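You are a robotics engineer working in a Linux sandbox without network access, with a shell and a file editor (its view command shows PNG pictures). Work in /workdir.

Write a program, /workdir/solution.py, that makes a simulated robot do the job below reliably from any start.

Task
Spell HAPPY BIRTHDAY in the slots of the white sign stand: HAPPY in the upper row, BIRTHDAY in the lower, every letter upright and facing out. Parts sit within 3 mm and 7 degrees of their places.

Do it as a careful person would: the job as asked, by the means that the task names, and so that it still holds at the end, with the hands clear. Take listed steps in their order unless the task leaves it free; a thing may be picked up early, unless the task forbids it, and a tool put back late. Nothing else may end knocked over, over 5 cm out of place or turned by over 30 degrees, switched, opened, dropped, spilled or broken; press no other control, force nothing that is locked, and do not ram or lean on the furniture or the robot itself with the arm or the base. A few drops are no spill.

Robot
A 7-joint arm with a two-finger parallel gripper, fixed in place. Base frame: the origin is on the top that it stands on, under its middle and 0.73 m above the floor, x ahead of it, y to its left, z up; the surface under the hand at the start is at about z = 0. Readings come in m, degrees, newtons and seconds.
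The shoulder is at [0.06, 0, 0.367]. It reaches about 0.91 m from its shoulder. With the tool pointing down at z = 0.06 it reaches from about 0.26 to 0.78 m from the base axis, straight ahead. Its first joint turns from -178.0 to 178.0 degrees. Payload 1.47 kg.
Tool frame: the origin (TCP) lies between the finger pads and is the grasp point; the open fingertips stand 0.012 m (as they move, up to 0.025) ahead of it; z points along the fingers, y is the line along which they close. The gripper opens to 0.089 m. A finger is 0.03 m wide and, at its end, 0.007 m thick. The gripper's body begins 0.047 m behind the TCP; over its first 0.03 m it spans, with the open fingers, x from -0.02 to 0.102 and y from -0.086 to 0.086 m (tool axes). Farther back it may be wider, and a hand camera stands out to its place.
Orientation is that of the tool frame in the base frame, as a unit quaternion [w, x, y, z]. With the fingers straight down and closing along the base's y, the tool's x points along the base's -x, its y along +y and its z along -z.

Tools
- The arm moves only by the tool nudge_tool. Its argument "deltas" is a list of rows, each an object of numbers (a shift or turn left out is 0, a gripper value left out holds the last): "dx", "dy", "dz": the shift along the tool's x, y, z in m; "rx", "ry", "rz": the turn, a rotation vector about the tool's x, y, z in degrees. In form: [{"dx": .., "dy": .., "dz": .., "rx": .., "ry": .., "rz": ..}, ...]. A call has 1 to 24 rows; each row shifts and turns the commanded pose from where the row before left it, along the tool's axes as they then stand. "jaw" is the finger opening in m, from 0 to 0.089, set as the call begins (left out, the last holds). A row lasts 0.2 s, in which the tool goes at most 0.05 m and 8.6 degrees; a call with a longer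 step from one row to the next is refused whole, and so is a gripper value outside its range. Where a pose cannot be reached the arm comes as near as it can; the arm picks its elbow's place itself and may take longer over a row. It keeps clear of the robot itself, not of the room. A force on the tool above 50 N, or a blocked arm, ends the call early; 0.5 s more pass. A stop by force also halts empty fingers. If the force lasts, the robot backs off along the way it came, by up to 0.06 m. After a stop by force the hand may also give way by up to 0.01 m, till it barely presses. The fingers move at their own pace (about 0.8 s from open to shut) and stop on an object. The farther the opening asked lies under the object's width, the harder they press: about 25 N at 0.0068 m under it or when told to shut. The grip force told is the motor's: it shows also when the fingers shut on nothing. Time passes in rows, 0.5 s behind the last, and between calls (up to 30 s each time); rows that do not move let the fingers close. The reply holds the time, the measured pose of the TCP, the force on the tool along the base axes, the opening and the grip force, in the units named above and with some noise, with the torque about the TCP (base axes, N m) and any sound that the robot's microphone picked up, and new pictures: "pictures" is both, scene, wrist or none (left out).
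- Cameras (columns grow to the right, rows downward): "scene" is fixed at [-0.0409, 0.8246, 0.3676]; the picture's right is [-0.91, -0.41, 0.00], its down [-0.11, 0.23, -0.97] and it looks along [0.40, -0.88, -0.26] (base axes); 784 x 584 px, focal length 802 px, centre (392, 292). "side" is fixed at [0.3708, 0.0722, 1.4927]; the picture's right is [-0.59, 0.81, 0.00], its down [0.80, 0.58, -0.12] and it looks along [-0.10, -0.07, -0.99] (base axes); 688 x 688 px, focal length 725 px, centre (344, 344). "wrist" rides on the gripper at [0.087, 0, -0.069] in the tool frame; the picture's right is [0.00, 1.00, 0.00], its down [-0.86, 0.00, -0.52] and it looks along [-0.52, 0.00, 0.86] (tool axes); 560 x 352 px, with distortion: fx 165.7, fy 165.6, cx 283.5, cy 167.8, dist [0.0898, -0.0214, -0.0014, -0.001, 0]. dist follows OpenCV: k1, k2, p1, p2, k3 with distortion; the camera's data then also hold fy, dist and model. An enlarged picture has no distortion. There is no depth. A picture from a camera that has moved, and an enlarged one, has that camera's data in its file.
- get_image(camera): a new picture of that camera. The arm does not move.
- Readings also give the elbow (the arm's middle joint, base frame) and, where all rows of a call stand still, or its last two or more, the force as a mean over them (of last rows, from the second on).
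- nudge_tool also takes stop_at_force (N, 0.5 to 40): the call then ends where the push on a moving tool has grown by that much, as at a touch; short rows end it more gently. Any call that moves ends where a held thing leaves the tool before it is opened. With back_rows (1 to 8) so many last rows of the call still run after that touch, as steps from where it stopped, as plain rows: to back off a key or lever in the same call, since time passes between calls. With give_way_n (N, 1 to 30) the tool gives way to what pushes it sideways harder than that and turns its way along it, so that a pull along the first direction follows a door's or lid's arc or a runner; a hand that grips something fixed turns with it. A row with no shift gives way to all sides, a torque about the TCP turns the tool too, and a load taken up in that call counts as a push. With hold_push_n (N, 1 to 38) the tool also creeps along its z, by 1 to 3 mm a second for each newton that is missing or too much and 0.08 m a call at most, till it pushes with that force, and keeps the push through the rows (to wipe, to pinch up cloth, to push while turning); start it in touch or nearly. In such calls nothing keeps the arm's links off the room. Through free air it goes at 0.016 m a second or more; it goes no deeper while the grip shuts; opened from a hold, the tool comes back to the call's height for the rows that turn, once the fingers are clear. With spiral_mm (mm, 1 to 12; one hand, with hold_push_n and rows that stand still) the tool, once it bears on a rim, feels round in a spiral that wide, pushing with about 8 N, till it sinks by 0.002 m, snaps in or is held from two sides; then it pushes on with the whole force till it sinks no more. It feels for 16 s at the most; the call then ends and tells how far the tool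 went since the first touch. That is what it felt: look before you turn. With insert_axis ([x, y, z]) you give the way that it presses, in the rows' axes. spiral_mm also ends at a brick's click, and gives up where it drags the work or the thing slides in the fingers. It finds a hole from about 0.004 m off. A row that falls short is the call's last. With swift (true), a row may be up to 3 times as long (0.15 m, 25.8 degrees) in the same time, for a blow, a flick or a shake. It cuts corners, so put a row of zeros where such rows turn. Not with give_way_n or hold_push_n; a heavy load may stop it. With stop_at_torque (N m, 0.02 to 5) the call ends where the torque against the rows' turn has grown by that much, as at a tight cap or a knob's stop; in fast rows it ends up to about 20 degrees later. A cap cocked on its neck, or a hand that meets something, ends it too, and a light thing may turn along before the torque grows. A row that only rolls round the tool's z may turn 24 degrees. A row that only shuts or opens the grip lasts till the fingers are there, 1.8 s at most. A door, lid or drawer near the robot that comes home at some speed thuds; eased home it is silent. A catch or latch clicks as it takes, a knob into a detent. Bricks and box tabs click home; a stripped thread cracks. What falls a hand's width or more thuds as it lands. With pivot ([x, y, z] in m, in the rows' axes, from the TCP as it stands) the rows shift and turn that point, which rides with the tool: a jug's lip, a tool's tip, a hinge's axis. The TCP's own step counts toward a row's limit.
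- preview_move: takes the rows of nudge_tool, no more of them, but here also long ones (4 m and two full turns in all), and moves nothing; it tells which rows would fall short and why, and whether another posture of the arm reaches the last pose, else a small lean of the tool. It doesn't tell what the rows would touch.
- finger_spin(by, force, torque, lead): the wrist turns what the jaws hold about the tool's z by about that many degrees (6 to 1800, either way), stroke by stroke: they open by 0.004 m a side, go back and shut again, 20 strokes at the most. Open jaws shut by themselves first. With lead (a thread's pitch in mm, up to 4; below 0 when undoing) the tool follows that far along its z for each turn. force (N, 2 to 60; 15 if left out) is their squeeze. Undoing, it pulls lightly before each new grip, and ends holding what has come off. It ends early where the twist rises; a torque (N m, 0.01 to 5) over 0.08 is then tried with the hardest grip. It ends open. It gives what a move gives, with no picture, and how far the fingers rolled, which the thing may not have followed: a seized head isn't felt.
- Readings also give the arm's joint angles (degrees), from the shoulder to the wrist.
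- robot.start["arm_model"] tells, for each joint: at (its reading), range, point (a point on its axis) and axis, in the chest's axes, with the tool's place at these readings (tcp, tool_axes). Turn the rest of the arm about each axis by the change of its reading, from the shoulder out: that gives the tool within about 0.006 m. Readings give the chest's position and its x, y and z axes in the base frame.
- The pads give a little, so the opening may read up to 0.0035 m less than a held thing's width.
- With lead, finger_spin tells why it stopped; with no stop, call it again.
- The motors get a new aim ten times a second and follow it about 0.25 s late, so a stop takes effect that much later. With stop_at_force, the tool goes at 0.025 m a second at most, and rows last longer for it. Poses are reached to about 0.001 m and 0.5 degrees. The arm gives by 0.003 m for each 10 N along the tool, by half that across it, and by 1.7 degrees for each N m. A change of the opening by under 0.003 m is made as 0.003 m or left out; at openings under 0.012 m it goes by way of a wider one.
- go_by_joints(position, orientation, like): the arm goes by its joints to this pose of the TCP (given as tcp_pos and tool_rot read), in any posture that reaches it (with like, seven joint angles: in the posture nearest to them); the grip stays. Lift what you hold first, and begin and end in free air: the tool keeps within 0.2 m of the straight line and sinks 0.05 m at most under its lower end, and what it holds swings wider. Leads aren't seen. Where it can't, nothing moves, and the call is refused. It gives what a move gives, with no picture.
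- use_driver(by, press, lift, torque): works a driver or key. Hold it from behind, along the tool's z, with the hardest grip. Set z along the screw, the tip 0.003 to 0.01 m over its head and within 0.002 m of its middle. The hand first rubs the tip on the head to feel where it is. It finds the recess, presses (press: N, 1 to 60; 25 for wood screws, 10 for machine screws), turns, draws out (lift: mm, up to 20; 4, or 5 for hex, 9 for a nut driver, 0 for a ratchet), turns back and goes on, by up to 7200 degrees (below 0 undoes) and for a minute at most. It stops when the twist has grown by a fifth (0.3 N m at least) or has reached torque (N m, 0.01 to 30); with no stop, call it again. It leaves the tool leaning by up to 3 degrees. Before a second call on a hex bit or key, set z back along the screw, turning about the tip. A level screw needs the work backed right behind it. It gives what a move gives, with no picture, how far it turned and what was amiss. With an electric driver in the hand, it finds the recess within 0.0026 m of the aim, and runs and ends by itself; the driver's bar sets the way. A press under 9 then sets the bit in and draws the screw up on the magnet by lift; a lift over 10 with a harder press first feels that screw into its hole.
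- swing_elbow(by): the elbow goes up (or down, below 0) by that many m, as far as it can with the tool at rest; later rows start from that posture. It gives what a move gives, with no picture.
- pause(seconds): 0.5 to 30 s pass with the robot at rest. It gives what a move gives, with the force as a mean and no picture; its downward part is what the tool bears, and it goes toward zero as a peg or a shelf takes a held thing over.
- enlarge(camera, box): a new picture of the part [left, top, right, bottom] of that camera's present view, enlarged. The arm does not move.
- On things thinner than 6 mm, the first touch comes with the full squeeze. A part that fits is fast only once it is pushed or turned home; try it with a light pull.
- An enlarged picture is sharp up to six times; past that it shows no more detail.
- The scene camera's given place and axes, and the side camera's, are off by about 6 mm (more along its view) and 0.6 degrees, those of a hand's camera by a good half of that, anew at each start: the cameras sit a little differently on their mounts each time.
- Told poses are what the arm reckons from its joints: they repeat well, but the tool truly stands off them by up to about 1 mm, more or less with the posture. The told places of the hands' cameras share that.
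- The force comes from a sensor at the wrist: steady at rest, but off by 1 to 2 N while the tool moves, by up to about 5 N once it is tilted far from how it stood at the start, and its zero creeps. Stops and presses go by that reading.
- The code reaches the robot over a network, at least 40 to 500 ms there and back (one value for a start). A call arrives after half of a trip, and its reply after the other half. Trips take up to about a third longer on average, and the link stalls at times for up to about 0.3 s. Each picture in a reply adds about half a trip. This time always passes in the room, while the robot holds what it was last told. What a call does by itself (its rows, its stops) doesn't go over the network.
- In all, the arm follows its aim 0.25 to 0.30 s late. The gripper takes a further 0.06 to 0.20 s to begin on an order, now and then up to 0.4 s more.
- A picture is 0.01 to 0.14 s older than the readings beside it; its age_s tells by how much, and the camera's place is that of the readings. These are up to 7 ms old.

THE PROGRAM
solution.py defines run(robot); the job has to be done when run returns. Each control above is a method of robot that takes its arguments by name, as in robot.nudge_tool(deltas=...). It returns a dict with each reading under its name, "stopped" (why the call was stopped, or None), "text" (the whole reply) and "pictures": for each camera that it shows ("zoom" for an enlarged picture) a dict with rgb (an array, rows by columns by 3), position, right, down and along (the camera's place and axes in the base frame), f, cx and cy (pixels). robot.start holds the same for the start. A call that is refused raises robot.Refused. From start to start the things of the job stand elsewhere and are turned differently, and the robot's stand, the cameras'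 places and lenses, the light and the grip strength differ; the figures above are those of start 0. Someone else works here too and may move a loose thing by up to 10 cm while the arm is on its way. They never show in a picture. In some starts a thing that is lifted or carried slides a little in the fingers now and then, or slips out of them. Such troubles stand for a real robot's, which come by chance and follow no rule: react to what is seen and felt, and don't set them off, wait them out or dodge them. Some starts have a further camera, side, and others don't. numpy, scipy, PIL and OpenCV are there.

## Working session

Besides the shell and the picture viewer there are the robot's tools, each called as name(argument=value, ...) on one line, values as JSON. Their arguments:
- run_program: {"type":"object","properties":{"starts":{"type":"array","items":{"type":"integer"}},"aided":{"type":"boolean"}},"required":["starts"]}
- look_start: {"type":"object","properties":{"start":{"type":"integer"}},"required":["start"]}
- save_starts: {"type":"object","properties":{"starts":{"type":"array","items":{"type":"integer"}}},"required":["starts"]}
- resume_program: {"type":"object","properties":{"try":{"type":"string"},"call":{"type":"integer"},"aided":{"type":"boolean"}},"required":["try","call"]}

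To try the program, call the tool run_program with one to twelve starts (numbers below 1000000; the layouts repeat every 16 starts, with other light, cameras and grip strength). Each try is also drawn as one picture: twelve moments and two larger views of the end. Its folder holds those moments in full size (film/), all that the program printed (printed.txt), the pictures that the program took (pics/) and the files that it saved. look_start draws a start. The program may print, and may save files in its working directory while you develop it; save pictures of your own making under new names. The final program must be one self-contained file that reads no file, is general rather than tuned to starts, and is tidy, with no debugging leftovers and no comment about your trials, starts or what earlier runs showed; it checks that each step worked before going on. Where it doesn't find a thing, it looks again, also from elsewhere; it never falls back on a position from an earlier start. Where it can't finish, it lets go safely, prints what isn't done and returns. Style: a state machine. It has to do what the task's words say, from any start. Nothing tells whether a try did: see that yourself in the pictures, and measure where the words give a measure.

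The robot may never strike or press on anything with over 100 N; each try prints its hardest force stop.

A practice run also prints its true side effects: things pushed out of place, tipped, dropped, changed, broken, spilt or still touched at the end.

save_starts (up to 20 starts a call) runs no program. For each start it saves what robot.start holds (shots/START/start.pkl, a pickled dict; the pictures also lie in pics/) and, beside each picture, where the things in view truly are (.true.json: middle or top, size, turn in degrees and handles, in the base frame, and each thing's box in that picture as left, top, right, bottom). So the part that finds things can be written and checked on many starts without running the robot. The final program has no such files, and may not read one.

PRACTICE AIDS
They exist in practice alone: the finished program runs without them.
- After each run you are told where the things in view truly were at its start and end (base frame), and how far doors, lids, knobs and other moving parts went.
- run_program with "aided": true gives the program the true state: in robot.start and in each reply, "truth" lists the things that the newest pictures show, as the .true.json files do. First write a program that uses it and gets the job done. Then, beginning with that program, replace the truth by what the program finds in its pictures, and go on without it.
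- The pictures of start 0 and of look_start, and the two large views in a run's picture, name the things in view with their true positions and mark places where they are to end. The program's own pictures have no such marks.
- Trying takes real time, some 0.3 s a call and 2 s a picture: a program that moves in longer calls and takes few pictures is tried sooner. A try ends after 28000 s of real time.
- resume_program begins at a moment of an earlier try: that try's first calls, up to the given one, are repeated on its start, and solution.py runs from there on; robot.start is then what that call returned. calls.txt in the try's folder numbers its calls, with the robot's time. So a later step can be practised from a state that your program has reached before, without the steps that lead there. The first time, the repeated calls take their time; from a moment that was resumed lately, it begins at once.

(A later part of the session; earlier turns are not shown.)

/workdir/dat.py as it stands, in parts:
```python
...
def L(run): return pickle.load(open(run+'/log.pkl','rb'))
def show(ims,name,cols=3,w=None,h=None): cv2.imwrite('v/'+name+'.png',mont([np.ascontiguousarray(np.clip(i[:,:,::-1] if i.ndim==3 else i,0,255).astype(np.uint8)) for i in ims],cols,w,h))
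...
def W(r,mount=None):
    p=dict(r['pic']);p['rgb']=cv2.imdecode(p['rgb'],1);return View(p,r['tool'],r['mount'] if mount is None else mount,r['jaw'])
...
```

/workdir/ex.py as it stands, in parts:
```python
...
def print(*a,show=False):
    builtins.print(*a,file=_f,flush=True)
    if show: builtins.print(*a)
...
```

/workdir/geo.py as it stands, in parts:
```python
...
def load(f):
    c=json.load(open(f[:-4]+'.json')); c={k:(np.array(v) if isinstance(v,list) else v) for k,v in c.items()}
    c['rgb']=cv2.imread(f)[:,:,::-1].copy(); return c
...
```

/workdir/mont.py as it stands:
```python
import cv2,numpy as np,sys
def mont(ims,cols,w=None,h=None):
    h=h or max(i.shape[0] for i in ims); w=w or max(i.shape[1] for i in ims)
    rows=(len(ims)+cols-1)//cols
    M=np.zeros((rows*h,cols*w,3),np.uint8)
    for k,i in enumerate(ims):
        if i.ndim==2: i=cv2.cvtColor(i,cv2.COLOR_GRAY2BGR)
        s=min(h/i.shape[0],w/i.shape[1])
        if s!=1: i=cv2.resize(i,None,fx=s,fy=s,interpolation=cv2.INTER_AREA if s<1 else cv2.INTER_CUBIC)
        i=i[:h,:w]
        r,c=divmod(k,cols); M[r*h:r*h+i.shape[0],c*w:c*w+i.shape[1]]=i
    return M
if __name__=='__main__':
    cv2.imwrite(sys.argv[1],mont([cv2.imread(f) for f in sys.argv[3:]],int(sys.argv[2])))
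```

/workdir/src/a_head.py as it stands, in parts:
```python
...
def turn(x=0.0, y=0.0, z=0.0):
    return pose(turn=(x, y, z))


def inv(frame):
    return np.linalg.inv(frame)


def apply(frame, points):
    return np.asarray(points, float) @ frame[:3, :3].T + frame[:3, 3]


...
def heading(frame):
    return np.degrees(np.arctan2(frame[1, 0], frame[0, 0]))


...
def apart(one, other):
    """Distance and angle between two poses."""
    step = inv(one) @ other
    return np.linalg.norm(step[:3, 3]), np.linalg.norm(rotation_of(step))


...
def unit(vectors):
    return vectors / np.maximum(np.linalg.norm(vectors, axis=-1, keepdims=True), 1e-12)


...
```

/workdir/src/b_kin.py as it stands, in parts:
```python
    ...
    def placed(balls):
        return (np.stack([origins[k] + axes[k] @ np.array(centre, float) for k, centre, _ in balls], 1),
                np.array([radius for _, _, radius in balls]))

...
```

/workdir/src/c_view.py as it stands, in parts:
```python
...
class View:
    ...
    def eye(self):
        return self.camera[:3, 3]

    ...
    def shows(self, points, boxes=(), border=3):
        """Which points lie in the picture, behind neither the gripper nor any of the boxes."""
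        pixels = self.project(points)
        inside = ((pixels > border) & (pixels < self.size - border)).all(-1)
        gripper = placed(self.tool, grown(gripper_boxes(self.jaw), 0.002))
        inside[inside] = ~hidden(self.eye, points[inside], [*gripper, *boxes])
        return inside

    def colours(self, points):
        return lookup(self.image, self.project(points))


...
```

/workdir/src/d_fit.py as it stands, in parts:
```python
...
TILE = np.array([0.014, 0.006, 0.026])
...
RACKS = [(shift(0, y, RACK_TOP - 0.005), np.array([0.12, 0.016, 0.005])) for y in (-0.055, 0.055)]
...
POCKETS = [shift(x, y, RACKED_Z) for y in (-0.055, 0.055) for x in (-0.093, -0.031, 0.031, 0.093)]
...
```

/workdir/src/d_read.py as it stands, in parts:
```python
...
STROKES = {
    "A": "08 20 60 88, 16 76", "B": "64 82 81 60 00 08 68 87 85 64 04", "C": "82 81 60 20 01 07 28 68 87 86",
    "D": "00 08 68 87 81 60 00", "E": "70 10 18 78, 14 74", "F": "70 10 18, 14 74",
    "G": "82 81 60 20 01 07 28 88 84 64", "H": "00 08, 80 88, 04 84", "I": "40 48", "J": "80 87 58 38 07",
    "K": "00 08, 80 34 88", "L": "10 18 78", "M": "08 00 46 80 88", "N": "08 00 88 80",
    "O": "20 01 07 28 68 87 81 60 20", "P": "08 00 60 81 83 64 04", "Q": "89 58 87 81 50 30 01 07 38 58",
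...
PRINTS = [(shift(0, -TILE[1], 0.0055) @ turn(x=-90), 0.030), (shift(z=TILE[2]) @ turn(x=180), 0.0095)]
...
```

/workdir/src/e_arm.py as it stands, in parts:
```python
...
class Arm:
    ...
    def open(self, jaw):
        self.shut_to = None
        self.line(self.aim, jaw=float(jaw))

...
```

run_program(starts=[16,17,18,20,21,22,23,25,26,29,30,31], aided=true)

```text
start 16: the program ran to its end; ended at 66 s after 42 calls; force stops 0; side effects: none; picture: runs/022_start16/film.png
truly, at the start (base frame, m): sign stand middle [0.365, -0.072, 0.033], turned 56.0 degrees; letter tile middle [0.28, -0.416, 0.035], turned -92.0 degrees; letter tile middle [0.265, 0.147, 0.035], turned -90.0 degrees; letter tile middle [0.375, 0.333, 0.035], turned 90.0 degrees; letter tile middle [0.393, -0.359, 0.035], turned -92.0 degrees; letter tile middle [0.285, -0.293, 0.035], turned -92.0 degrees; letter tile middle [0.388, -0.483, 0.035], turned -92.0 degrees; letter tile middle [0.265, 0.271, 0.035], turned -90.0 degrees; letter tile middle [0.375, 0.209, 0.035], turned -90.0 degrees; letter tile middle [0.265, 0.333, 0.035], turned 90.0 degrees; letter tile middle [0.375, 0.147, 0.035], turned -90.0 degrees; letter tile middle [0.39, -0.421, 0.035], turned -92.0 degrees; letter tile middle [0.278, -0.478, 0.035], turned -92.0 degrees; letter tile middle [0.375, 0.271, 0.035], turned -90.0 degrees; favour jar lid middle [0.565, 0.0, 0.081], turned 90.0 degrees; favour jar middle [0.565, 0.0, 0.043], turned 90.0 degrees
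truly, at the end (base frame, m): sign stand middle [0.365, -0.072, 0.033], turned 56.0 degrees; letter tile middle [0.28, -0.416, 0.035], turned -92.0 degrees; letter tile middle [0.265, 0.147, 0.035], turned -90.0 degrees; letter tile middle [0.375, 0.333, 0.035], turned 90.0 degrees; letter tile middle [0.393, -0.359, 0.035], turned -92.0 degrees; letter tile middle [0.285, -0.293, 0.035], turned -92.0 degrees; letter tile middle [0.388, -0.483, 0.035], turned -92.0 degrees; letter tile middle [0.265, 0.271, 0.035], turned -90.0 degrees; letter tile middle [0.375, 0.209, 0.035], turned -90.0 degrees; letter tile middle [0.265, 0.333, 0.035], turned 90.0 degrees; letter tile middle [0.375, 0.147, 0.035], turned -90.0 degrees; letter tile middle [0.39, -0.421, 0.035], turned -92.0 degrees; letter tile middle [0.278, -0.478, 0.035], turned -92.0 degrees; letter tile middle [0.375, 0.271, 0.035], turned -90.0 degrees; spare letter middle [0.283, -0.355, 0.035], turned -92.0 degrees; right letter board middle [0.361, -0.389, 0.01], turned -92.0 degrees
stock HRYPA-ITBDP-AH-Y 1
end 42 62.6 0 []

start 17: the program ran to its end; ended at 85 s after 44 calls; force stops 0; side effects: none; picture: runs/022_start17/film.png
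truly, at the start (base frame, m): sign stand middle [0.433, 0.049, 0.033], turned -58.0 degrees; letter tile middle [0.175, -0.261, 0.035], turned -118.0 degrees; letter tile middle [0.548, 0.172, 0.035], turned -136.0 degrees; letter tile middle [0.758, 0.223, 0.035], turned 44.0 degrees; letter tile middle [0.302, -0.258, 0.035], turned -118.0 degrees; letter tile middle [0.234, -0.152, 0.035], turned -118.0 degrees; letter tile middle [0.242, -0.367, 0.035], turned -118.0 degrees; letter tile middle [0.637, 0.259, 0.035], turned -136.0 degrees; letter tile middle [0.669, 0.137, 0.035], turned -136.0 degrees; letter tile middle [0.681, 0.302, 0.035], turned 44.0 degrees; letter tile middle [0.625, 0.093, 0.035], turned -136.0 degrees; letter tile middle [0.272, -0.313, 0.035], turned -118.0 degrees; letter tile middle [0.146, -0.315, 0.035], turned -118.0 degrees; letter tile middle [0.713, 0.18, 0.035], turned -136.0 degrees; favour jar lid middle [0.647, -0.152, 0.081], turned 45.0 degrees; spare letter middle [0.331, -0.204, 0.035], turned -118.0 degrees
truly, at the end (base frame, m): sign stand middle [0.433, 0.049, 0.033], turned -58.0 degrees; letter tile middle [0.175, -0.261, 0.035], turned -118.0 degrees; letter tile middle [0.548, 0.172, 0.035], turned -136.0 degrees; letter tile middle [0.758, 0.223, 0.035], turned 44.0 degrees; letter tile middle [0.302, -0.258, 0.035], turned -118.0 degrees; letter tile middle [0.234, -0.152, 0.035], turned -118.0 degrees; letter tile middle [0.242, -0.367, 0.035], turned -118.0 degrees; letter tile middle [0.637, 0.259, 0.035], turned -136.0 degrees; letter tile middle [0.669, 0.137, 0.035], turned -136.0 degrees; letter tile middle [0.681, 0.302, 0.035], turned 44.0 degrees; letter tile middle [0.625, 0.093, 0.035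], turned -136.0 degrees; letter tile middle [0.272, -0.313, 0.035], turned -118.0 degrees; letter tile middle [0.146, -0.315, 0.035], turned -118.0 degrees; letter tile middle [0.713, 0.18, 0.035], turned -136.0 degrees; spare letter middle [0.592, 0.215, 0.035], turned -136.0 degrees; left letter board middle [0.67, 0.18, 0.01], turned -136.0 degrees
stock BDP-AH-YHRYPA-IT 1
end 44 81.2 0 []

start 18: the program ran to its end; ended at 79 s after 45 calls; force stops 0; side effects: none; picture: runs/022_start18/film.png
truly, at the start (base frame, m): sign stand middle [0.311, -0.068, 0.033], turned -8.0 degrees; letter tile middle [0.273, -0.462, 0.035], turned -91.0 degrees; letter tile middle [0.284, 0.08, 0.035], turned -82.0 degrees; letter tile middle [0.368, 0.28, 0.035], turned 98.0 degrees; letter tile middle [0.384, -0.402, 0.035], turned -91.0 degrees; letter tile middle [0.276, -0.338, 0.035], turned -91.0 degrees; letter tile middle [0.382, -0.526, 0.035], turned -91.0 degrees; letter tile middle [0.267, 0.203, 0.035], turned -82.0 degrees; letter tile middle [0.384, 0.157, 0.035], turned -82.0 degrees; letter tile middle [0.259, 0.265, 0.035], turned 98.0 degrees; letter tile middle [0.393, 0.095, 0.035], turned -82.0 degrees; letter tile middle [0.383, -0.464, 0.035], turned -91.0 degrees; letter tile middle [0.272, -0.524, 0.035], turned -91.0 degrees; letter tile middle [0.376, 0.218, 0.035], turned -82.0 degrees; kraft party bag middle [0.565, 0.11, 0.059]; spare letter middle [0.275, 0.142, 0.035], turned -82.0 degrees
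truly, at the end (base frame, m): sign stand middle [0.311, -0.068, 0.033], turned -8.0 degrees; letter tile middle [0.273, -0.462, 0.035], turned -91.0 degrees; letter tile middle [0.284, 0.08, 0.035], turned -82.0 degrees; letter tile middle [0.368, 0.28, 0.035], turned 98.0 degrees; letter tile middle [0.384, -0.402, 0.035], turned -91.0 degrees; letter tile middle [0.276, -0.338, 0.035], turned -91.0 degrees; letter tile middle [0.382, -0.526, 0.035], turned -91.0 degrees; letter tile middle [0.267, 0.203, 0.035], turned -82.0 degrees; letter tile middle [0.384, 0.157, 0.035], turned -82.0 degrees; letter tile middle [0.259, 0.265, 0.035], turned 98.0 degrees; letter tile middle [0.393, 0.095, 0.035], turned -82.0 degrees; letter tile middle [0.383, -0.464, 0.035], turned -91.0 degrees; letter tile middle [0.272, -0.524, 0.035], turned -91.0 degrees; letter tile middle [0.376, 0.218, 0.035], turned -82.0 degrees; spare letter middle [0.274, -0.4, 0.035], turned -91.0 degrees; right letter board middle [0.354, -0.432, 0.01], turned -91.0 degrees
stock HRYPA-ITBDP-AH-Y 1
end 45 75.8 0 []

start 20: the program ran to its end; ended at 96 s after 47 calls; force stops 0; side effects: none; picture: runs/022_start20/film.png
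truly, at the start (base frame, m): sign stand middle [0.219, -0.168, 0.033], turned -94.0 degrees; letter tile middle [0.31, -0.515, 0.035], turned -91.0 degrees; letter tile middle [0.265, 0.047, 0.035], turned -90.0 degrees; letter tile middle [0.375, 0.233, 0.035], turned 90.0 degrees; letter tile middle [0.42, -0.454, 0.035], turned -91.0 degrees; letter tile middle [0.311, -0.391, 0.035], turned -91.0 degrees; letter tile middle [0.419, -0.578, 0.035], turned -91.0 degrees; letter tile middle [0.265, 0.171, 0.035], turned -90.0 degrees; letter tile middle [0.375, 0.109, 0.035], turned -90.0 degrees; letter tile middle [0.265, 0.233, 0.035], turned 90.0 degrees; letter tile middle [0.375, 0.047, 0.035], turned -90.0 degrees; letter tile middle [0.42, -0.516, 0.035], turned -91.0 degrees; letter tile middle [0.309, -0.577, 0.035], turned -91.0 degrees; letter tile middle [0.375, 0.171, 0.035], turned -90.0 degrees; spare letter middle [0.31, -0.453, 0.035], turned -91.0 degrees; spare letter middle [0.421, -0.392, 0.035], turned -91.0 degrees
truly, at the end (base frame, m): sign stand middle [0.219, -0.168, 0.033], turned -94.0 degrees; letter tile middle [0.31, -0.515, 0.035], turned -91.0 degrees; letter tile middle [0.265, 0.047, 0.035], turned -90.0 degrees; letter tile middle [0.375, 0.233, 0.035], turned 90.0 degrees; letter tile middle [0.42, -0.454, 0.035], turned -91.0 degrees; letter tile middle [0.311, -0.391, 0.035], turned -91.0 degrees; letter tile middle [0.419, -0.578, 0.035], turned -91.0 degrees; letter tile middle [0.265, 0.171, 0.035], turned -90.0 degrees; letter tile middle [0.375, 0.109, 0.035], turned -90.0 degrees; letter tile middle [0.265, 0.233, 0.035], turned 90.0 degrees; letter tile middle [0.375, 0.047, 0.035], turned -90.0 degrees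; letter tile middle [0.42, -0.516, 0.035], turned -91.0 degrees; letter tile middle [0.309, -0.577, 0.035], turned -91.0 degrees; letter tile middle [0.375, 0.171, 0.035], turned -90.0 degrees; spare letter middle [0.265, 0.109, 0.035], turned -90.0 degrees; left letter board middle [0.345, 0.14, 0.01], turned -90.0 degrees
stock BDP-AH-YHRYPA-IT 1
end 47 91.8 0 []

start 21: the program ran to its end; ended at 78 s after 45 calls; force stops 0; side effects: none; picture: runs/022_start21/film.png
truly, at the start (base frame, m): sign stand middle [0.224, 0.289, 0.033], turned -90.0 degrees; letter tile middle [0.299, -0.053, 0.035], turned -99.0 degrees; letter tile middle [0.265, 0.497, 0.035], turned -90.0 degrees; letter tile middle [0.375, 0.683, 0.035], turned 90.0 degrees; letter tile middle [0.417, -0.01, 0.035], turned -99.0 degrees; letter tile middle [0.319, 0.069, 0.035], turned -99.0 degrees; letter tile middle [0.397, -0.132, 0.035], turned -99.0 degrees; letter tile middle [0.265, 0.621, 0.035], turned -90.0 degrees; letter tile middle [0.375, 0.559, 0.035], turned -90.0 degrees; letter tile middle [0.265, 0.683, 0.035], turned 90.0 degrees; letter tile middle [0.375, 0.497, 0.035], turned -90.0 degrees; letter tile middle [0.407, -0.071, 0.035], turned -99.0 degrees; letter tile middle [0.288, -0.114, 0.035], turned -99.0 degrees; letter tile middle [0.375, 0.621, 0.035], turned -90.0 degrees; favour jar lid middle [0.565, 0.35, 0.081], turned 90.0 degrees; favour jar middle [0.565, 0.35, 0.043], turned 90.0 degrees
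truly, at the end (base frame, m): sign stand middle [0.224, 0.289, 0.033], turned -90.0 degrees; letter tile middle [0.299, -0.053, 0.035], turned -99.0 degrees; letter tile middle [0.265, 0.497, 0.035], turned -90.0 degrees; letter tile middle [0.375, 0.683, 0.035], turned 90.0 degrees; letter tile middle [0.417, -0.01, 0.035], turned -99.0 degrees; letter tile middle [0.319, 0.069, 0.035], turned -99.0 degrees; letter tile middle [0.397, -0.132, 0.035], turned -99.0 degrees; letter tile middle [0.265, 0.621, 0.035], turned -90.0 degrees; letter tile middle [0.375, 0.559, 0.035], turned -90.0 degrees; letter tile middle [0.265, 0.683, 0.035], turned 90.0 degrees; letter tile middle [0.375, 0.497, 0.035], turned -90.0 degrees; letter tile middle [0.407, -0.071, 0.035], turned -99.0 degrees; letter tile middle [0.288, -0.114, 0.035], turned -99.0 degrees; letter tile middle [0.375, 0.621, 0.035], turned -90.0 degrees; spare letter middle [0.309, 0.008, 0.035], turned -99.0 degrees; right letter board middle [0.383, -0.035, 0.01], turned -99.0 degrees
stock HRYPA-ITBDP-AH-Y 1
end 45 74.7 0 []

start 22: the program ran to its end; ended at 65 s after 42 calls; force stops 0; side effects: none; picture: runs/022_start22/film.png
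truly, at the start (base frame, m): sign stand middle [0.331, -0.068, 0.033], turned -95.0 degrees; letter tile middle [0.282, -0.41, 0.035], turned -88.0 degrees; letter tile middle [0.269, 0.147, 0.035], turned -91.0 degrees; letter tile middle [0.382, 0.332, 0.035], turned 89.0 degrees; letter tile middle [0.391, -0.345, 0.035], turned -88.0 degrees; letter tile middle [0.279, -0.286, 0.035], turned -88.0 degrees; letter tile middle [0.394, -0.469, 0.035], turned -88.0 degrees; letter tile middle [0.271, 0.271, 0.035], turned -91.0 degrees; letter tile middle [0.38, 0.208, 0.035], turned -91.0 degrees; letter tile middle [0.272, 0.333, 0.035], turned 89.0 degrees; letter tile middle [0.379, 0.146, 0.035], turned -91.0 degrees; letter tile middle [0.392, -0.407, 0.035], turned -88.0 degrees; letter tile middle [0.284, -0.472, 0.035], turned -88.0 degrees; letter tile middle [0.381, 0.27, 0.035], turned -91.0 degrees; spare letter middle [0.27, 0.209, 0.035], turned -91.0 degrees; kraft party bag middle [0.565, 0.16, 0.059]
truly, at the end (base frame, m): sign stand middle [0.331, -0.068, 0.033], turned -95.0 degrees; letter tile middle [0.282, -0.41, 0.035], turned -88.0 degrees; letter tile middle [0.269, 0.147, 0.035], turned -91.0 degrees; letter tile middle [0.382, 0.332, 0.035], turned 89.0 degrees; letter tile middle [0.391, -0.345, 0.035], turned -88.0 degrees; letter tile middle [0.279, -0.286, 0.035], turned -88.0 degrees; letter tile middle [0.394, -0.469, 0.035], turned -88.0 degrees; letter tile middle [0.271, 0.271, 0.035], turned -91.0 degrees; letter tile middle [0.38, 0.208, 0.035], turned -91.0 degrees; letter tile middle [0.272, 0.333, 0.035], turned 89.0 degrees; letter tile middle [0.379, 0.146, 0.035], turned -91.0 degrees; letter tile middle [0.392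, -0.407, 0.035], turned -88.0 degrees; letter tile middle [0.284, -0.472, 0.035], turned -88.0 degrees; letter tile middle [0.381, 0.27, 0.035], turned -91.0 degrees; spare letter middle [0.281, -0.348, 0.035], turned -88.0 degrees; right letter board middle [0.362, -0.377, 0.01], turned -88.0 degrees
stock HRYPA-ITBDP-AH-Y 1
end 42 61.4 0 []

start 23: the program ran to its end; ended at 87 s after 48 calls; force stops 0; side effects: none; picture: runs/022_start23/film.png
truly, at the start (base frame, m): sign stand middle [0.239, -0.223, 0.033], turned -95.0 degrees; letter tile middle [0.268, -0.576, 0.035], turned -88.0 degrees; letter tile middle [0.291, 0.0, 0.035], turned -90.0 degrees; letter tile middle [0.401, 0.186, 0.035], turned 90.0 degrees; letter tile middle [0.375, -0.51, 0.035], turned -88.0 degrees; letter tile middle [0.263, -0.452, 0.035], turned -88.0 degrees; letter tile middle [0.38, -0.634, 0.035], turned -88.0 degrees; letter tile middle [0.291, 0.124, 0.035], turned -90.0 degrees; letter tile middle [0.401, 0.062, 0.035], turned -90.0 degrees; letter tile middle [0.291, 0.186, 0.035], turned 90.0 degrees; letter tile middle [0.401, 0.0, 0.035], turned -90.0 degrees; letter tile middle [0.378, -0.572, 0.035], turned -88.0 degrees; letter tile middle [0.27, -0.638, 0.035], turned -88.0 degrees; letter tile middle [0.401, 0.124, 0.035], turned -90.0 degrees; spare letter middle [0.265, -0.514, 0.035], turned -88.0 degrees; spare letter middle [0.373, -0.448, 0.035], turned -88.0 degrees
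truly, at the end (base frame, m): sign stand middle [0.239, -0.223, 0.033], turned -95.0 degrees; letter tile middle [0.268, -0.576, 0.035], turned -88.0 degrees; letter tile middle [0.291, 0.0, 0.035], turned -90.0 degrees; letter tile middle [0.401, 0.186, 0.035], turned 90.0 degrees; letter tile middle [0.375, -0.51, 0.035], turned -88.0 degrees; letter tile middle [0.263, -0.452, 0.035], turned -88.0 degrees; letter tile middle [0.38, -0.634, 0.035], turned -88.0 degrees; letter tile middle [0.291, 0.124, 0.035], turned -90.0 degrees; letter tile middle [0.401, 0.062, 0.035], turned -90.0 degrees; letter tile middle [0.291, 0.186, 0.035], turned 90.0 degrees; letter tile middle [0.401, 0.0, 0.035], turned -90.0 degrees; letter tile middle [0.378, -0.572, 0.035], turned -88.0 degrees; letter tile middle [0.27, -0.638, 0.035], turned -88.0 degrees; letter tile middle [0.401, 0.124, 0.035], turned -90.0 degrees; spare letter middle [0.265, -0.514, 0.035], turned -88.0 degrees; right letter board middle [0.346, -0.542, 0.01], turned -88.0 degrees
stock HRYPA-ITBDP-AH-Y 1
end 48 83.3 0 []

start 25: the program ran to its end; ended at 67 s after 41 calls; force stops 0; side effects: none; picture: runs/022_start25/film.png
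truly, at the start (base frame, m): sign stand middle [0.378, -0.25, 0.033], turned 9.0 degrees; letter tile middle [0.265, -0.511, 0.035], turned -90.0 degrees; letter tile middle [0.301, 0.058, 0.035], turned -93.0 degrees; letter tile middle [0.421, 0.238, 0.035], turned 87.0 degrees; letter tile middle [0.375, -0.449, 0.035], turned -90.0 degrees; letter tile middle [0.265, -0.387, 0.035], turned -90.0 degrees; letter tile middle [0.375, -0.573, 0.035], turned -90.0 degrees; letter tile middle [0.308, 0.182, 0.035], turned -93.0 degrees; letter tile middle [0.414, 0.114, 0.035], turned -93.0 degrees; letter tile middle [0.311, 0.244, 0.035], turned 87.0 degrees; letter tile middle [0.411, 0.052, 0.035], turned -93.0 degrees; letter tile middle [0.375, -0.511, 0.035], turned -90.0 degrees; letter tile middle [0.265, -0.573, 0.035], turned -90.0 degrees; letter tile middle [0.417, 0.176, 0.035], turned -93.0 degrees; favour jar lid middle [0.565, -0.1, 0.081], turned 90.0 degrees; favour jar middle [0.565, -0.1, 0.043], turned 90.0 degrees
truly, at the end (base frame, m): sign stand middle [0.378, -0.25, 0.033], turned 9.0 degrees; letter tile middle [0.265, -0.511, 0.035], turned -90.0 degrees; letter tile middle [0.301, 0.058, 0.035], turned -93.0 degrees; letter tile middle [0.421, 0.238, 0.035], turned 87.0 degrees; letter tile middle [0.375, -0.449, 0.035], turned -90.0 degrees; letter tile middle [0.265, -0.387, 0.035], turned -90.0 degrees; letter tile middle [0.375, -0.573, 0.035], turned -90.0 degrees; letter tile middle [0.308, 0.182, 0.035], turned -93.0 degrees; letter tile middle [0.414, 0.114, 0.035], turned -93.0 degrees; letter tile middle [0.311, 0.244, 0.035], turned 87.0 degrees; letter tile middle [0.411, 0.052, 0.035], turned -93.0 degrees; letter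 tile middle [0.375, -0.511, 0.035], turned -90.0 degrees; letter tile middle [0.265, -0.573, 0.035], turned -90.0 degrees; letter tile middle [0.417, 0.176, 0.035], turned -93.0 degrees; spare letter middle [0.265, -0.449, 0.035], turned -90.0 degrees; right letter board middle [0.345, -0.48, 0.01], turned -90.0 degrees
stock HRYPA-ITBDP-AH-Y 1
end 41 64.0 0 []

start 26: the program ran to its end; ended at 80 s after 41 calls; force stops 0; side effects: none; picture: runs/022_start26/film.png
truly, at the start (base frame, m): sign stand middle [0.261, -0.3, 0.033], turned -28.0 degrees; letter tile middle [0.282, -0.625, 0.035], turned -113.0 degrees; letter tile middle [0.324, -0.112, 0.037], turned -82.0 degrees; letter tile middle [0.408, 0.087, 0.04], turned 98.0 degrees; letter tile middle [0.407, -0.611, 0.035], turned -113.0 degrees; letter tile middle [0.33, -0.511, 0.035], turned -113.0 degrees; letter tile middle [0.359, -0.725, 0.035], turned -113.0 degrees; letter tile middle [0.307, 0.011, 0.037], turned -82.0 degrees; letter tile middle [0.424, -0.036, 0.04], turned -82.0 degrees; letter tile middle [0.299, 0.073, 0.037], turned 98.0 degrees; letter tile middle [0.433, -0.097, 0.04], turned -82.0 degrees; letter tile middle [0.383, -0.668, 0.035], turned -113.0 degrees; letter tile middle [0.258, -0.682, 0.035], turned -113.0 degrees; letter tile middle [0.416, 0.026, 0.04], turned -82.0 degrees; favour jar lid middle [0.565, -0.25, 0.081], turned 90.0 degrees; favour jar middle [0.565, -0.25, 0.043], turned 90.0 degrees
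truly, at the end (base frame, m): sign stand middle [0.261, -0.3, 0.033], turned -28.0 degrees; letter tile middle [0.282, -0.625, 0.035], turned -113.0 degrees; letter tile middle [0.324, -0.112, 0.037], turned -82.0 degrees; letter tile middle [0.408, 0.087, 0.04], turned 98.0 degrees; letter tile middle [0.407, -0.611, 0.035], turned -113.0 degrees; letter tile middle [0.33, -0.511, 0.035], turned -113.0 degrees; letter tile middle [0.359, -0.725, 0.035], turned -113.0 degrees; letter tile middle [0.307, 0.011, 0.037], turned -82.0 degrees; letter tile middle [0.424, -0.036, 0.04], turned -82.0 degrees; letter tile middle [0.299, 0.073, 0.037], turned 98.0 degrees; letter tile middle [0.433, -0.097, 0.04], turned -82.0 degrees; letter tile middle [0.383, -0.668, 0.035], turned -113.0 degrees; letter tile middle [0.258, -0.682, 0.035], turned -113.0 degrees; letter tile middle [0.416, 0.026, 0.04], turned -82.0 degrees; spare letter middle [0.306, -0.568, 0.035], turned -113.0 degrees; right letter board middle [0.368, -0.628, 0.01], turned -113.0 degrees
stock HRYPA-ITBDP-AH-Y 1
end 41 77.1 0 []

start 29: the program ran to its end; ended at 85 s after 42 calls; force stops 0; side effects: none; picture: runs/022_start29/film.png
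truly, at the start (base frame, m): sign stand middle [0.246, -0.123, 0.033], turned -87.0 degrees; letter tile middle [0.215, -0.461, 0.035], turned -90.0 degrees; letter tile middle [0.245, 0.106, 0.035], turned -88.0 degrees; letter tile middle [0.348, 0.296, 0.035], turned 92.0 degrees; letter tile middle [0.325, -0.399, 0.035], turned -90.0 degrees; letter tile middle [0.215, -0.337, 0.035], turned -90.0 degrees; letter tile middle [0.325, -0.523, 0.035], turned -90.0 degrees; letter tile middle [0.24, 0.23, 0.035], turned -88.0 degrees; letter tile middle [0.352, 0.172, 0.035], turned -88.0 degrees; letter tile middle [0.238, 0.292, 0.035], turned 92.0 degrees; letter tile middle [0.354, 0.11, 0.035], turned -88.0 degrees; letter tile middle [0.325, -0.461, 0.035], turned -90.0 degrees; letter tile middle [0.215, -0.523, 0.035], turned -90.0 degrees; letter tile middle [0.35, 0.234, 0.035], turned -88.0 degrees; kraft party bag middle [0.515, 0.11, 0.059]; favour jar lid middle [0.515, -0.05, 0.081], turned 90.0 degrees
truly, at the end (base frame, m): sign stand middle [0.246, -0.123, 0.033], turned -87.0 degrees; letter tile middle [0.215, -0.461, 0.035], turned -90.0 degrees; letter tile middle [0.245, 0.106, 0.035], turned -88.0 degrees; letter tile middle [0.348, 0.296, 0.035], turned 92.0 degrees; letter tile middle [0.325, -0.399, 0.035], turned -90.0 degrees; letter tile middle [0.215, -0.337, 0.035], turned -90.0 degrees; letter tile middle [0.325, -0.523, 0.035], turned -90.0 degrees; letter tile middle [0.24, 0.23, 0.035], turned -88.0 degrees; letter tile middle [0.352, 0.172, 0.035], turned -88.0 degrees; letter tile middle [0.238, 0.292, 0.035], turned 92.0 degrees; letter tile middle [0.354, 0.11, 0.035], turned -88.0 degrees; letter tile middle [0.325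, -0.461, 0.035], turned -90.0 degrees; letter tile middle [0.215, -0.523, 0.035], turned -90.0 degrees; letter tile middle [0.35, 0.234, 0.035], turned -88.0 degrees; spare letter middle [0.242, 0.168, 0.035], turned -88.0 degrees; left letter board middle [0.321, 0.202, 0.01], turned -88.0 degrees
stock BDP-AH-YHRYPA-IT 1
end 42 80.2 0 []

start 30: the program ran to its end; ended at 82 s after 44 calls; force stops 0; side effects: none; picture: runs/022_start30/film.png
truly, at the start (base frame, m): sign stand middle [0.285, -0.222, 0.033], turned 21.0 degrees; letter tile middle [0.301, -0.567, 0.035], turned -100.0 degrees; letter tile middle [0.279, -0.015, 0.035], turned -89.0 degrees; letter tile middle [0.386, 0.173, 0.035], turned 91.0 degrees; letter tile middle [0.42, -0.526, 0.035], turned -100.0 degrees; letter tile middle [0.323, -0.445, 0.035], turned -100.0 degrees; letter tile middle [0.398, -0.648, 0.035], turned -100.0 degrees; letter tile middle [0.277, 0.109, 0.035], turned -89.0 degrees; letter tile middle [0.388, 0.049, 0.035], turned -89.0 degrees; letter tile middle [0.276, 0.171, 0.035], turned 91.0 degrees; letter tile middle [0.389, -0.013, 0.035], turned -89.0 degrees; letter tile middle [0.409, -0.587, 0.035], turned -100.0 degrees; letter tile middle [0.29, -0.628, 0.035], turned -100.0 degrees; letter tile middle [0.387, 0.111, 0.035], turned -89.0 degrees; favour jar lid middle [0.565, -0.15, 0.081], turned 90.0 degrees; favour jar middle [0.565, -0.15, 0.043], turned 90.0 degrees
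truly, at the end (base frame, m): sign stand middle [0.285, -0.222, 0.033], turned 21.0 degrees; letter tile middle [0.301, -0.567, 0.035], turned -100.0 degrees; letter tile middle [0.279, -0.015, 0.035], turned -89.0 degrees; letter tile middle [0.386, 0.173, 0.035], turned 91.0 degrees; letter tile middle [0.42, -0.526, 0.035], turned -100.0 degrees; letter tile middle [0.323, -0.445, 0.035], turned -100.0 degrees; letter tile middle [0.398, -0.648, 0.035], turned -100.0 degrees; letter tile middle [0.277, 0.109, 0.035], turned -89.0 degrees; letter tile middle [0.388, 0.049, 0.035], turned -89.0 degrees; letter tile middle [0.276, 0.171, 0.035], turned 91.0 degrees; letter tile middle [0.389, -0.013, 0.035], turned -89.0 degrees; letter tile middle [0.409, -0.587, 0.035], turned -100.0 degrees; letter tile middle [0.29, -0.628, 0.035], turned -100.0 degrees; letter tile middle [0.387, 0.111, 0.035], turned -89.0 degrees; spare letter middle [0.312, -0.506, 0.035], turned -100.0 degrees; right letter board middle [0.385, -0.551, 0.01], turned -100.0 degrees
stock HRYPA-ITBDP-AH-Y 1
end 44 78.2 0 []

start 31: the program ran to its end; ended at 75 s after 43 calls; force stops 0; side effects: none; picture: runs/022_start31/film.png
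truly, at the start (base frame, m): sign stand middle [0.351, 0.078, 0.033], turned 136.0 degrees; letter tile middle [0.287, -0.256, 0.035], turned -91.0 degrees; letter tile middle [0.28, 0.287, 0.035], turned -91.0 degrees; letter tile middle [0.394, 0.47, 0.035], turned 89.0 degrees; letter tile middle [0.398, -0.196, 0.035], turned -91.0 degrees; letter tile middle [0.29, -0.132, 0.035], turned -91.0 degrees; letter tile middle [0.396, -0.32, 0.035], turned -91.0 degrees; letter tile middle [0.283, 0.411, 0.035], turned -91.0 degrees; letter tile middle [0.391, 0.346, 0.035], turned -91.0 degrees; letter tile middle [0.284, 0.473, 0.035], turned 89.0 degrees; letter tile middle [0.39, 0.284, 0.035], turned -91.0 degrees; letter tile middle [0.397, -0.258, 0.035], turned -91.0 degrees; letter tile middle [0.286, -0.318, 0.035], turned -91.0 degrees; letter tile middle [0.393, 0.408, 0.035], turned -91.0 degrees; favour jar lid middle [0.565, 0.15, 0.081], turned 90.0 degrees; favour jar middle [0.565, 0.15, 0.043], turned 90.0 degrees
truly, at the end (base frame, m): sign stand middle [0.351, 0.078, 0.033], turned 136.0 degrees; letter tile middle [0.287, -0.256, 0.035], turned -91.0 degrees; letter tile middle [0.28, 0.287, 0.035], turned -91.0 degrees; letter tile middle [0.394, 0.47, 0.035], turned 89.0 degrees; letter tile middle [0.398, -0.196, 0.035], turned -91.0 degrees; letter tile middle [0.29, -0.132, 0.035], turned -91.0 degrees; letter tile middle [0.396, -0.32, 0.035], turned -91.0 degrees; letter tile middle [0.283, 0.411, 0.035], turned -91.0 degrees; letter tile middle [0.391, 0.346, 0.035], turned -91.0 degrees; letter tile middle [0.284, 0.473, 0.035], turned 89.0 degrees; letter tile middle [0.39, 0.284, 0.035], turned -91.0 degrees; letter tile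 middle [0.397, -0.258, 0.035], turned -91.0 degrees; letter tile middle [0.286, -0.318, 0.035], turned -91.0 degrees; letter tile middle [0.393, 0.408, 0.035], turned -91.0 degrees; spare letter middle [0.288, -0.194, 0.035], turned -91.0 degrees; right letter board middle [0.368, -0.226, 0.01], turned -91.0 degrees
stock HRYPA-ITBDP-AH-Y 1
end 43 71.1 0 []
```

```bash
cd /workdir && cat > /tmp/rd.py <<'E'
from dat import *
def stocks():
    out=[]
    for run in sorted(glob.glob('runs/022_*')+glob.glob('runs/021_*')):
        log=L(run);idx=[i for i,r in enumerate(log) if r['tag']=='take_stock'];r=[x for x in log[idx[-1]:] if len(x['tiles'])==16][0]
        left=[abs(B[1,3]) for B in r['boards']]
        vs=[W(log[i],r['mount']) for i in idx]
        order='HRYPANITBDPWAHEY' if r['boards'][0][1,3]>r['boards'][1][1,3] else 'BDPWAHEYHRYPANIT'
        for k,t in enumerate(r['tiles']):
            B=r['boards'][k//8]
            F=t['last']
            flip= order[k]=='T' or (order[k]=='P' and order[k-1]=='Y')
            if (abs(heading(inv(B)@F))>90)!=flip: F=F@turn(z=180)
            boxes=placed(B,RACKS)+[(o['last'],TILE+.003) for o in r['tiles'] if o is not t]
            mine=[v for v in vs if np.linalg.norm(v.eye[:2]-B[:2,3])<min(np.linalg.norm(v.eye[:2]-b[:2,3]) for b in r['boards'])+.05]
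            out.append(dict(run=run,letter=order[k],frame=F,boxes=boxes,views=vs[:4] if k<8 else vs[-4:],log=log,board=B))
    return out
E
python3 - <<'E'
exec(open('/tmp/rd.py').read())
S=stocks()
import collections
P=collections.defaultdict(list)
for s in S:
    place,height=PRINTS[0];frame=s['frame']@place
    down,across=np.meshgrid(np.arange(-25.5,26,.5),np.arange(-18.5,19,.5),indexing='ij')
    pts=apply(frame,np.stack([across,down,0*down],-1)*height/40)
    best=max(s['views'],key=lambda v:(v.shows(pts[10:-10:6,10:-10:6],s['boxes']).mean()>.9)*v.focal*-unit(apply(inv(frame),v.eye))[2]/np.linalg.norm(apply(inv(frame),v.eye)))
    P[s['letter']].append(best.colours(pts))
ims=[]
for l in sorted(P): ims+= [P[l][i] for i in range(0,len(P[l]),len(P[l])//16)][:16]
show(ims,'patches',32)
print({l:len(P[l]) for l in P})
E
```

```text
{'B': 16, 'D': 16, 'P': 32, 'W': 16, 'A': 32, 'H': 32, 'E': 16, 'Y': 32, 'R': 16, 'N': 16, 'I': 16, 'T': 16}
```

View /workdir/v/patches.png

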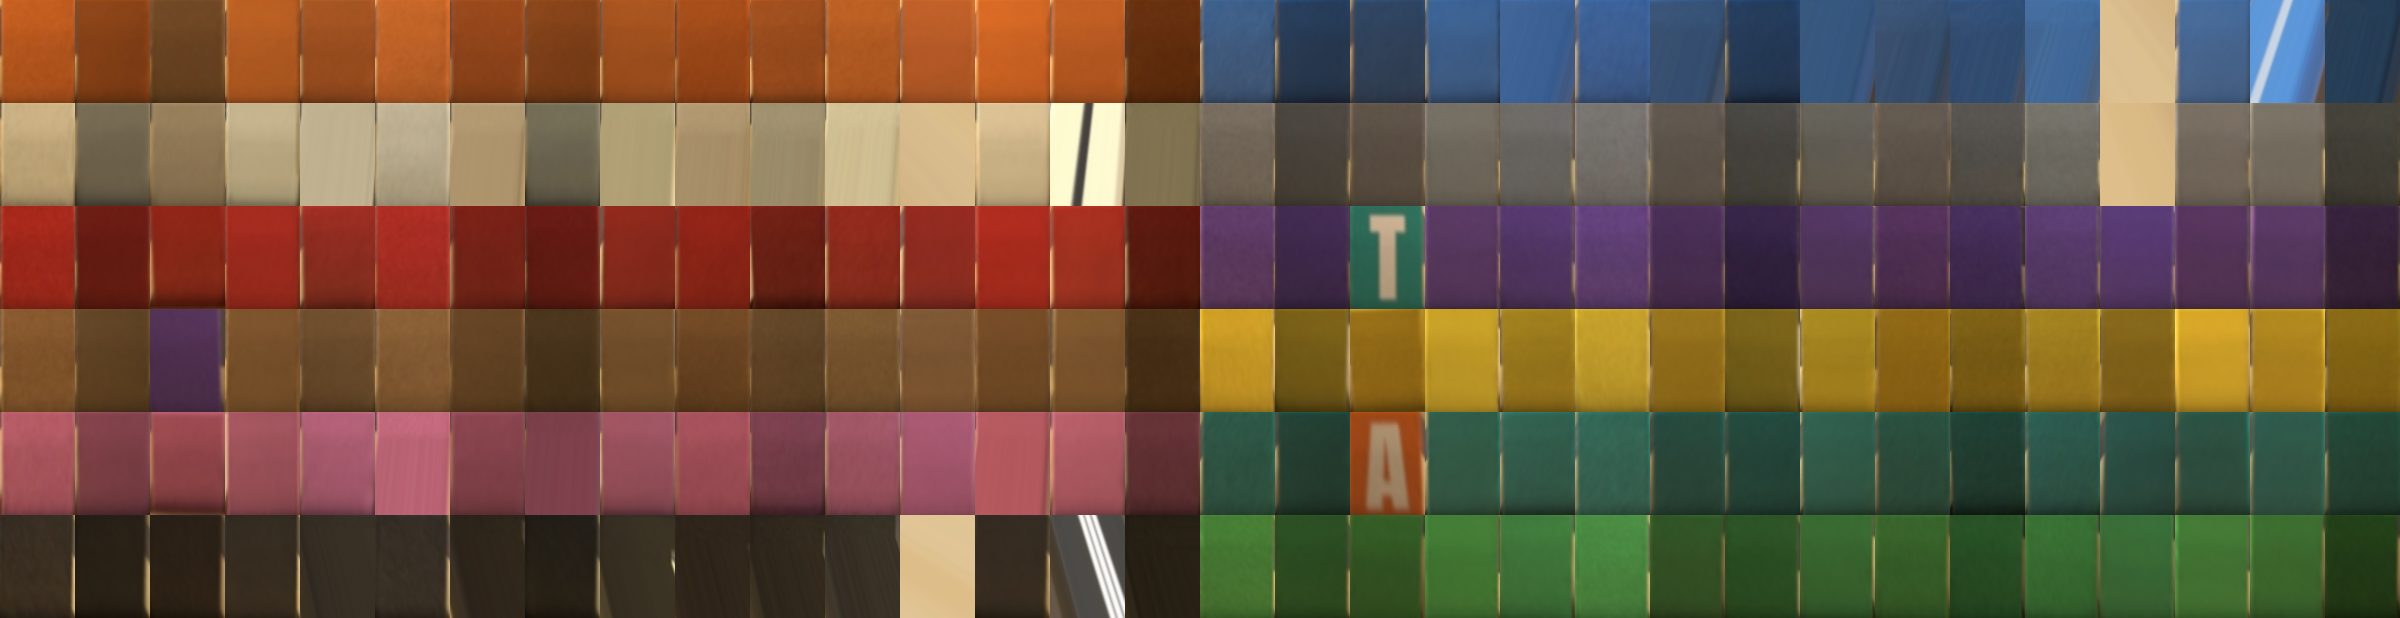

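```bash
cd /workdir && cat > /tmp/rd.py <<'E'
from dat import *
def stocks(pats=('runs/022_*','runs/021_*')):
    out=[]
    for run in sorted(r for p in pats for r in glob.glob(p)):
        log=L(run);idx=[i for i,r in enumerate(log) if r['tag']=='take_stock'];r=[x for x in log[idx[-1]:] if len(x['tiles'])==16][0]
        vs=[W(log[i],r['mount']) for i in idx]
        for k,t in enumerate(r['tiles']):
            B=r['boards'][k//8];left=B[1,3]==max(b[1,3] for b in r['boards'])
            F=t['last'];p=np.argmin([apart(B@q,F)[0] for q in POCKETS]);letter=('HRYPANIT' if left else 'BDPWAHEY')[p]
            flip= left and p in (3,7)
            if (abs(heading(inv(B)@F))>90)==flip: F=F@turn(z=180)
            boxes=placed(B,RACKS)+[(o['last'],TILE+.003) for o in r['tiles'] if o is not t]
            out.append(dict(run=run,letter=letter,frame=F,boxes=boxes,views=vs,log=log,board=B))
    return out
def best_view(s,frame,pts):
    return max(s['views'],key=lambda v:(v.shows(pts[10:-10:6,10:-10:6],s['boxes']).mean()>.9)*v.focal*-unit(apply(inv(frame),v.eye))[2]/np.linalg.norm(apply(inv(frame),v.eye)))
E
python3 - <<'E'
exec(open('/tmp/rd.py').read())
S=stocks()
import collections
P=collections.defaultdict(list)
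for s in S:
    place,height=PRINTS[0];frame=s['frame']@place
    down,across=np.meshgrid(np.arange(-25.75,26,.5),np.arange(-18.25,18.5,.5),indexing='ij')
    pts=apply(frame,np.stack([across,down,0*down],-1)*height/40)
    P[s['letter']].append(best_view(s,frame,pts).colours(pts))
ims=[]
for l in sorted(P): ims+= [P[l][i] for i in range(0,len(P[l]),len(P[l])//16)][:16]
show(ims,'patches',32)
pickle.dump(dict(P),open('/tmp/P.pkl','wb'))
E
```

```text
(no output)
```

View /workdir/v/patches.png

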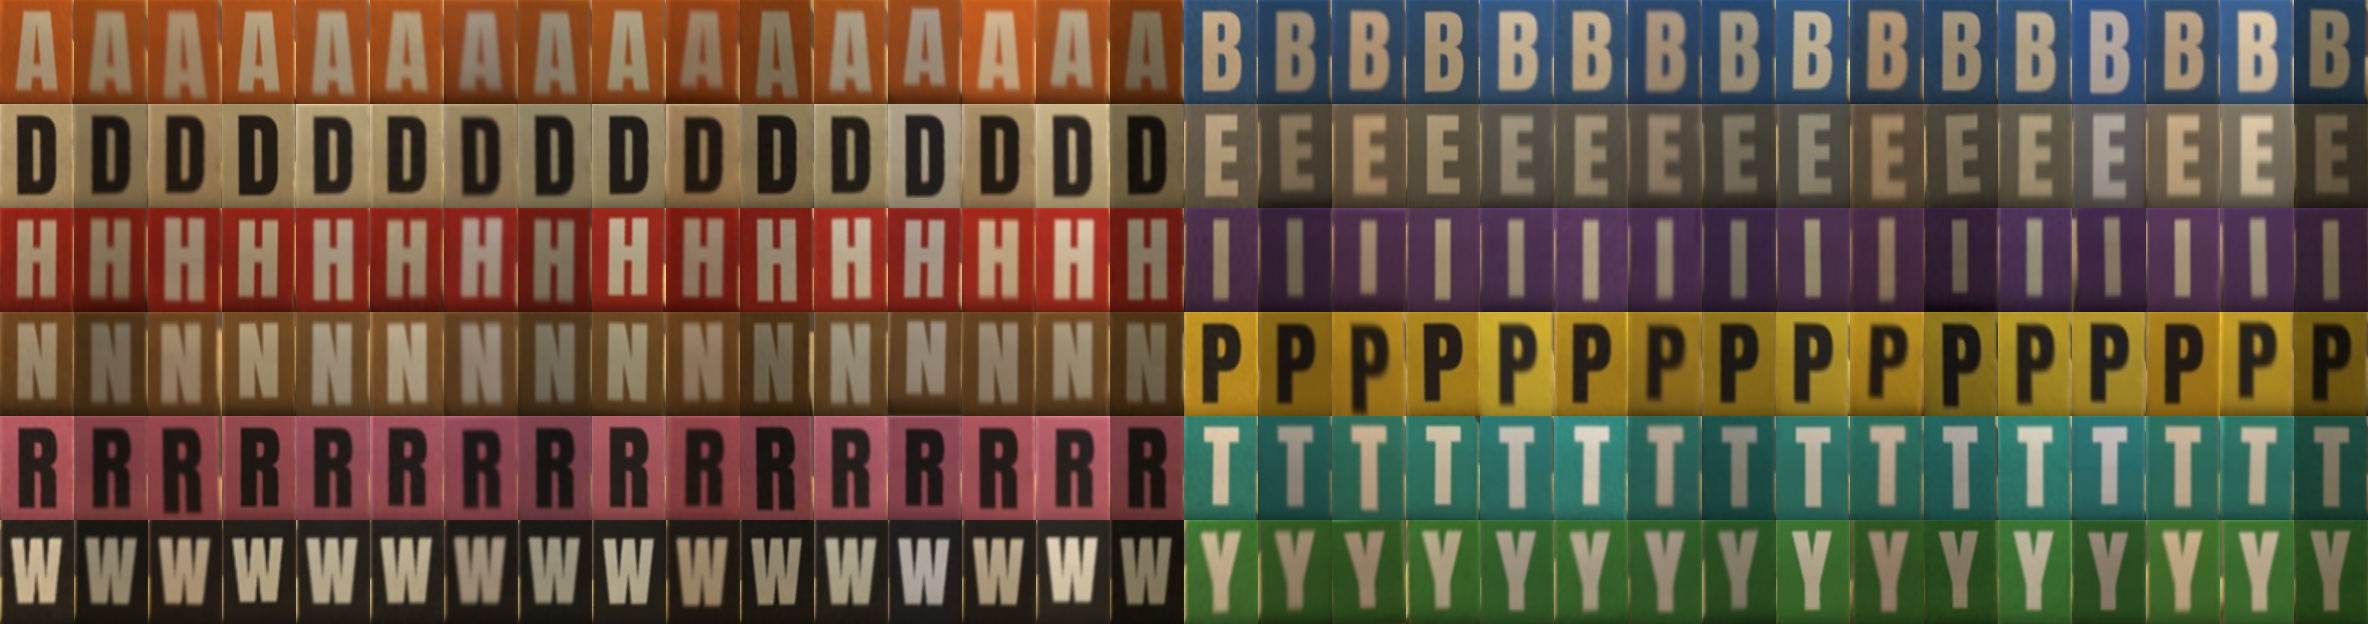

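```bash
cd /workdir && python3 - <<'E'
from dat import *
P=pickle.load(open('/tmp/P.pkl','rb'));M={};ims=[];tm=[]
for l in sorted(P):
    acc=[];sz=[]
    for p in P[l]:
        g=np.median(np.concatenate([p[12:-12,4:10],p[12:-12,-10:-4]],1),axis=(0,1));ink=np.linalg.norm(p-g,axis=-1);ink/=np.percentile(ink[10:-10,10:-10],92 if l!='I' else 90)
        n,lab,st,_=cv2.connectedComponentsWithStats((ink>.5).astype(np.uint8));k=1+st[1:,4].argmax();x,y,w,h=st[k,:4];sz.append((w,h,x+w/2,y+h/2));acc.append((ink,x+w/2,y+h/2,h))
    H=np.median([s[1] for s in sz]);out=[]
    for ink,cx,cy,h in acc:
        A=np.array([[.5,0,cx-.5-55.5*.5],[0,.5*h/H,cy-.5-91.5*.5*h/H]]);out.append(cv2.warpAffine(ink.astype(np.float32),A,(112,184),flags=cv2.INTER_LINEAR|cv2.WARP_INVERSE_MAP))
    M[l]=np.median(out,0);print(l,np.median(sz,0)*[2,2,1,1],np.std(sz,0).round(1));ims.append(M[l]*230)
    size=(9,13) if l in 'MW' else (5.75,16.3)
    fine=np.zeros((184,112),np.float32)
    for run in STROKES[l].split(','):
        pts=(np.array([[int(d) for d in q] for q in run.split()])-4)*size+[56,92];cv2.polylines(fine,[np.rint(pts).astype(np.int32)],False,1,23)
    tm.append(cv2.dilate(fine,np.ones((7,9),np.uint8))*230)
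pickle.dump(M,open('/tmp/M.pkl','wb'))
show([np.dstack([i]*3) for i in ims+tm],'mean',12)
E
```

```text
A [ 80.  157.   36.5  50. ] [0.5 2.6 0.4 1.6]
B [ 78.   159.    37.5   50.75] [0.4 1.2 0.7 0.7]
D [ 77.  157.   37.   51.5] [0.5 1.7 0.3 0.6]
E [ 66.  157.   37.5  50. ] [0.7 2.1 0.6 1.1]
H [ 80.  158.   37.   50.5] [0.7 2.1 0.5 1.1]
I [ 33.  156.   36.5  49.5] [0.5 2.1 1.1 1.2]
N [ 79.   155.    36.75  49.75] [0.5 2.1 1.3 1.4]
P [ 76.  158.   38.   51.5] [0.6 2.9 0.4 1.5]
R [ 76. 160.  37.  52.] [0.4 2.2 1.1 0.9]
T [ 70.  158.   37.5  50. ] [0.5 1.9 0.6 0.7]
W [102.   132.    36.25  51.  ] [0.4 1.  0.5 0.7]
Y [ 79.   158.    36.25  50.5 ] [0.5 1.6 1.1 0.9]
```

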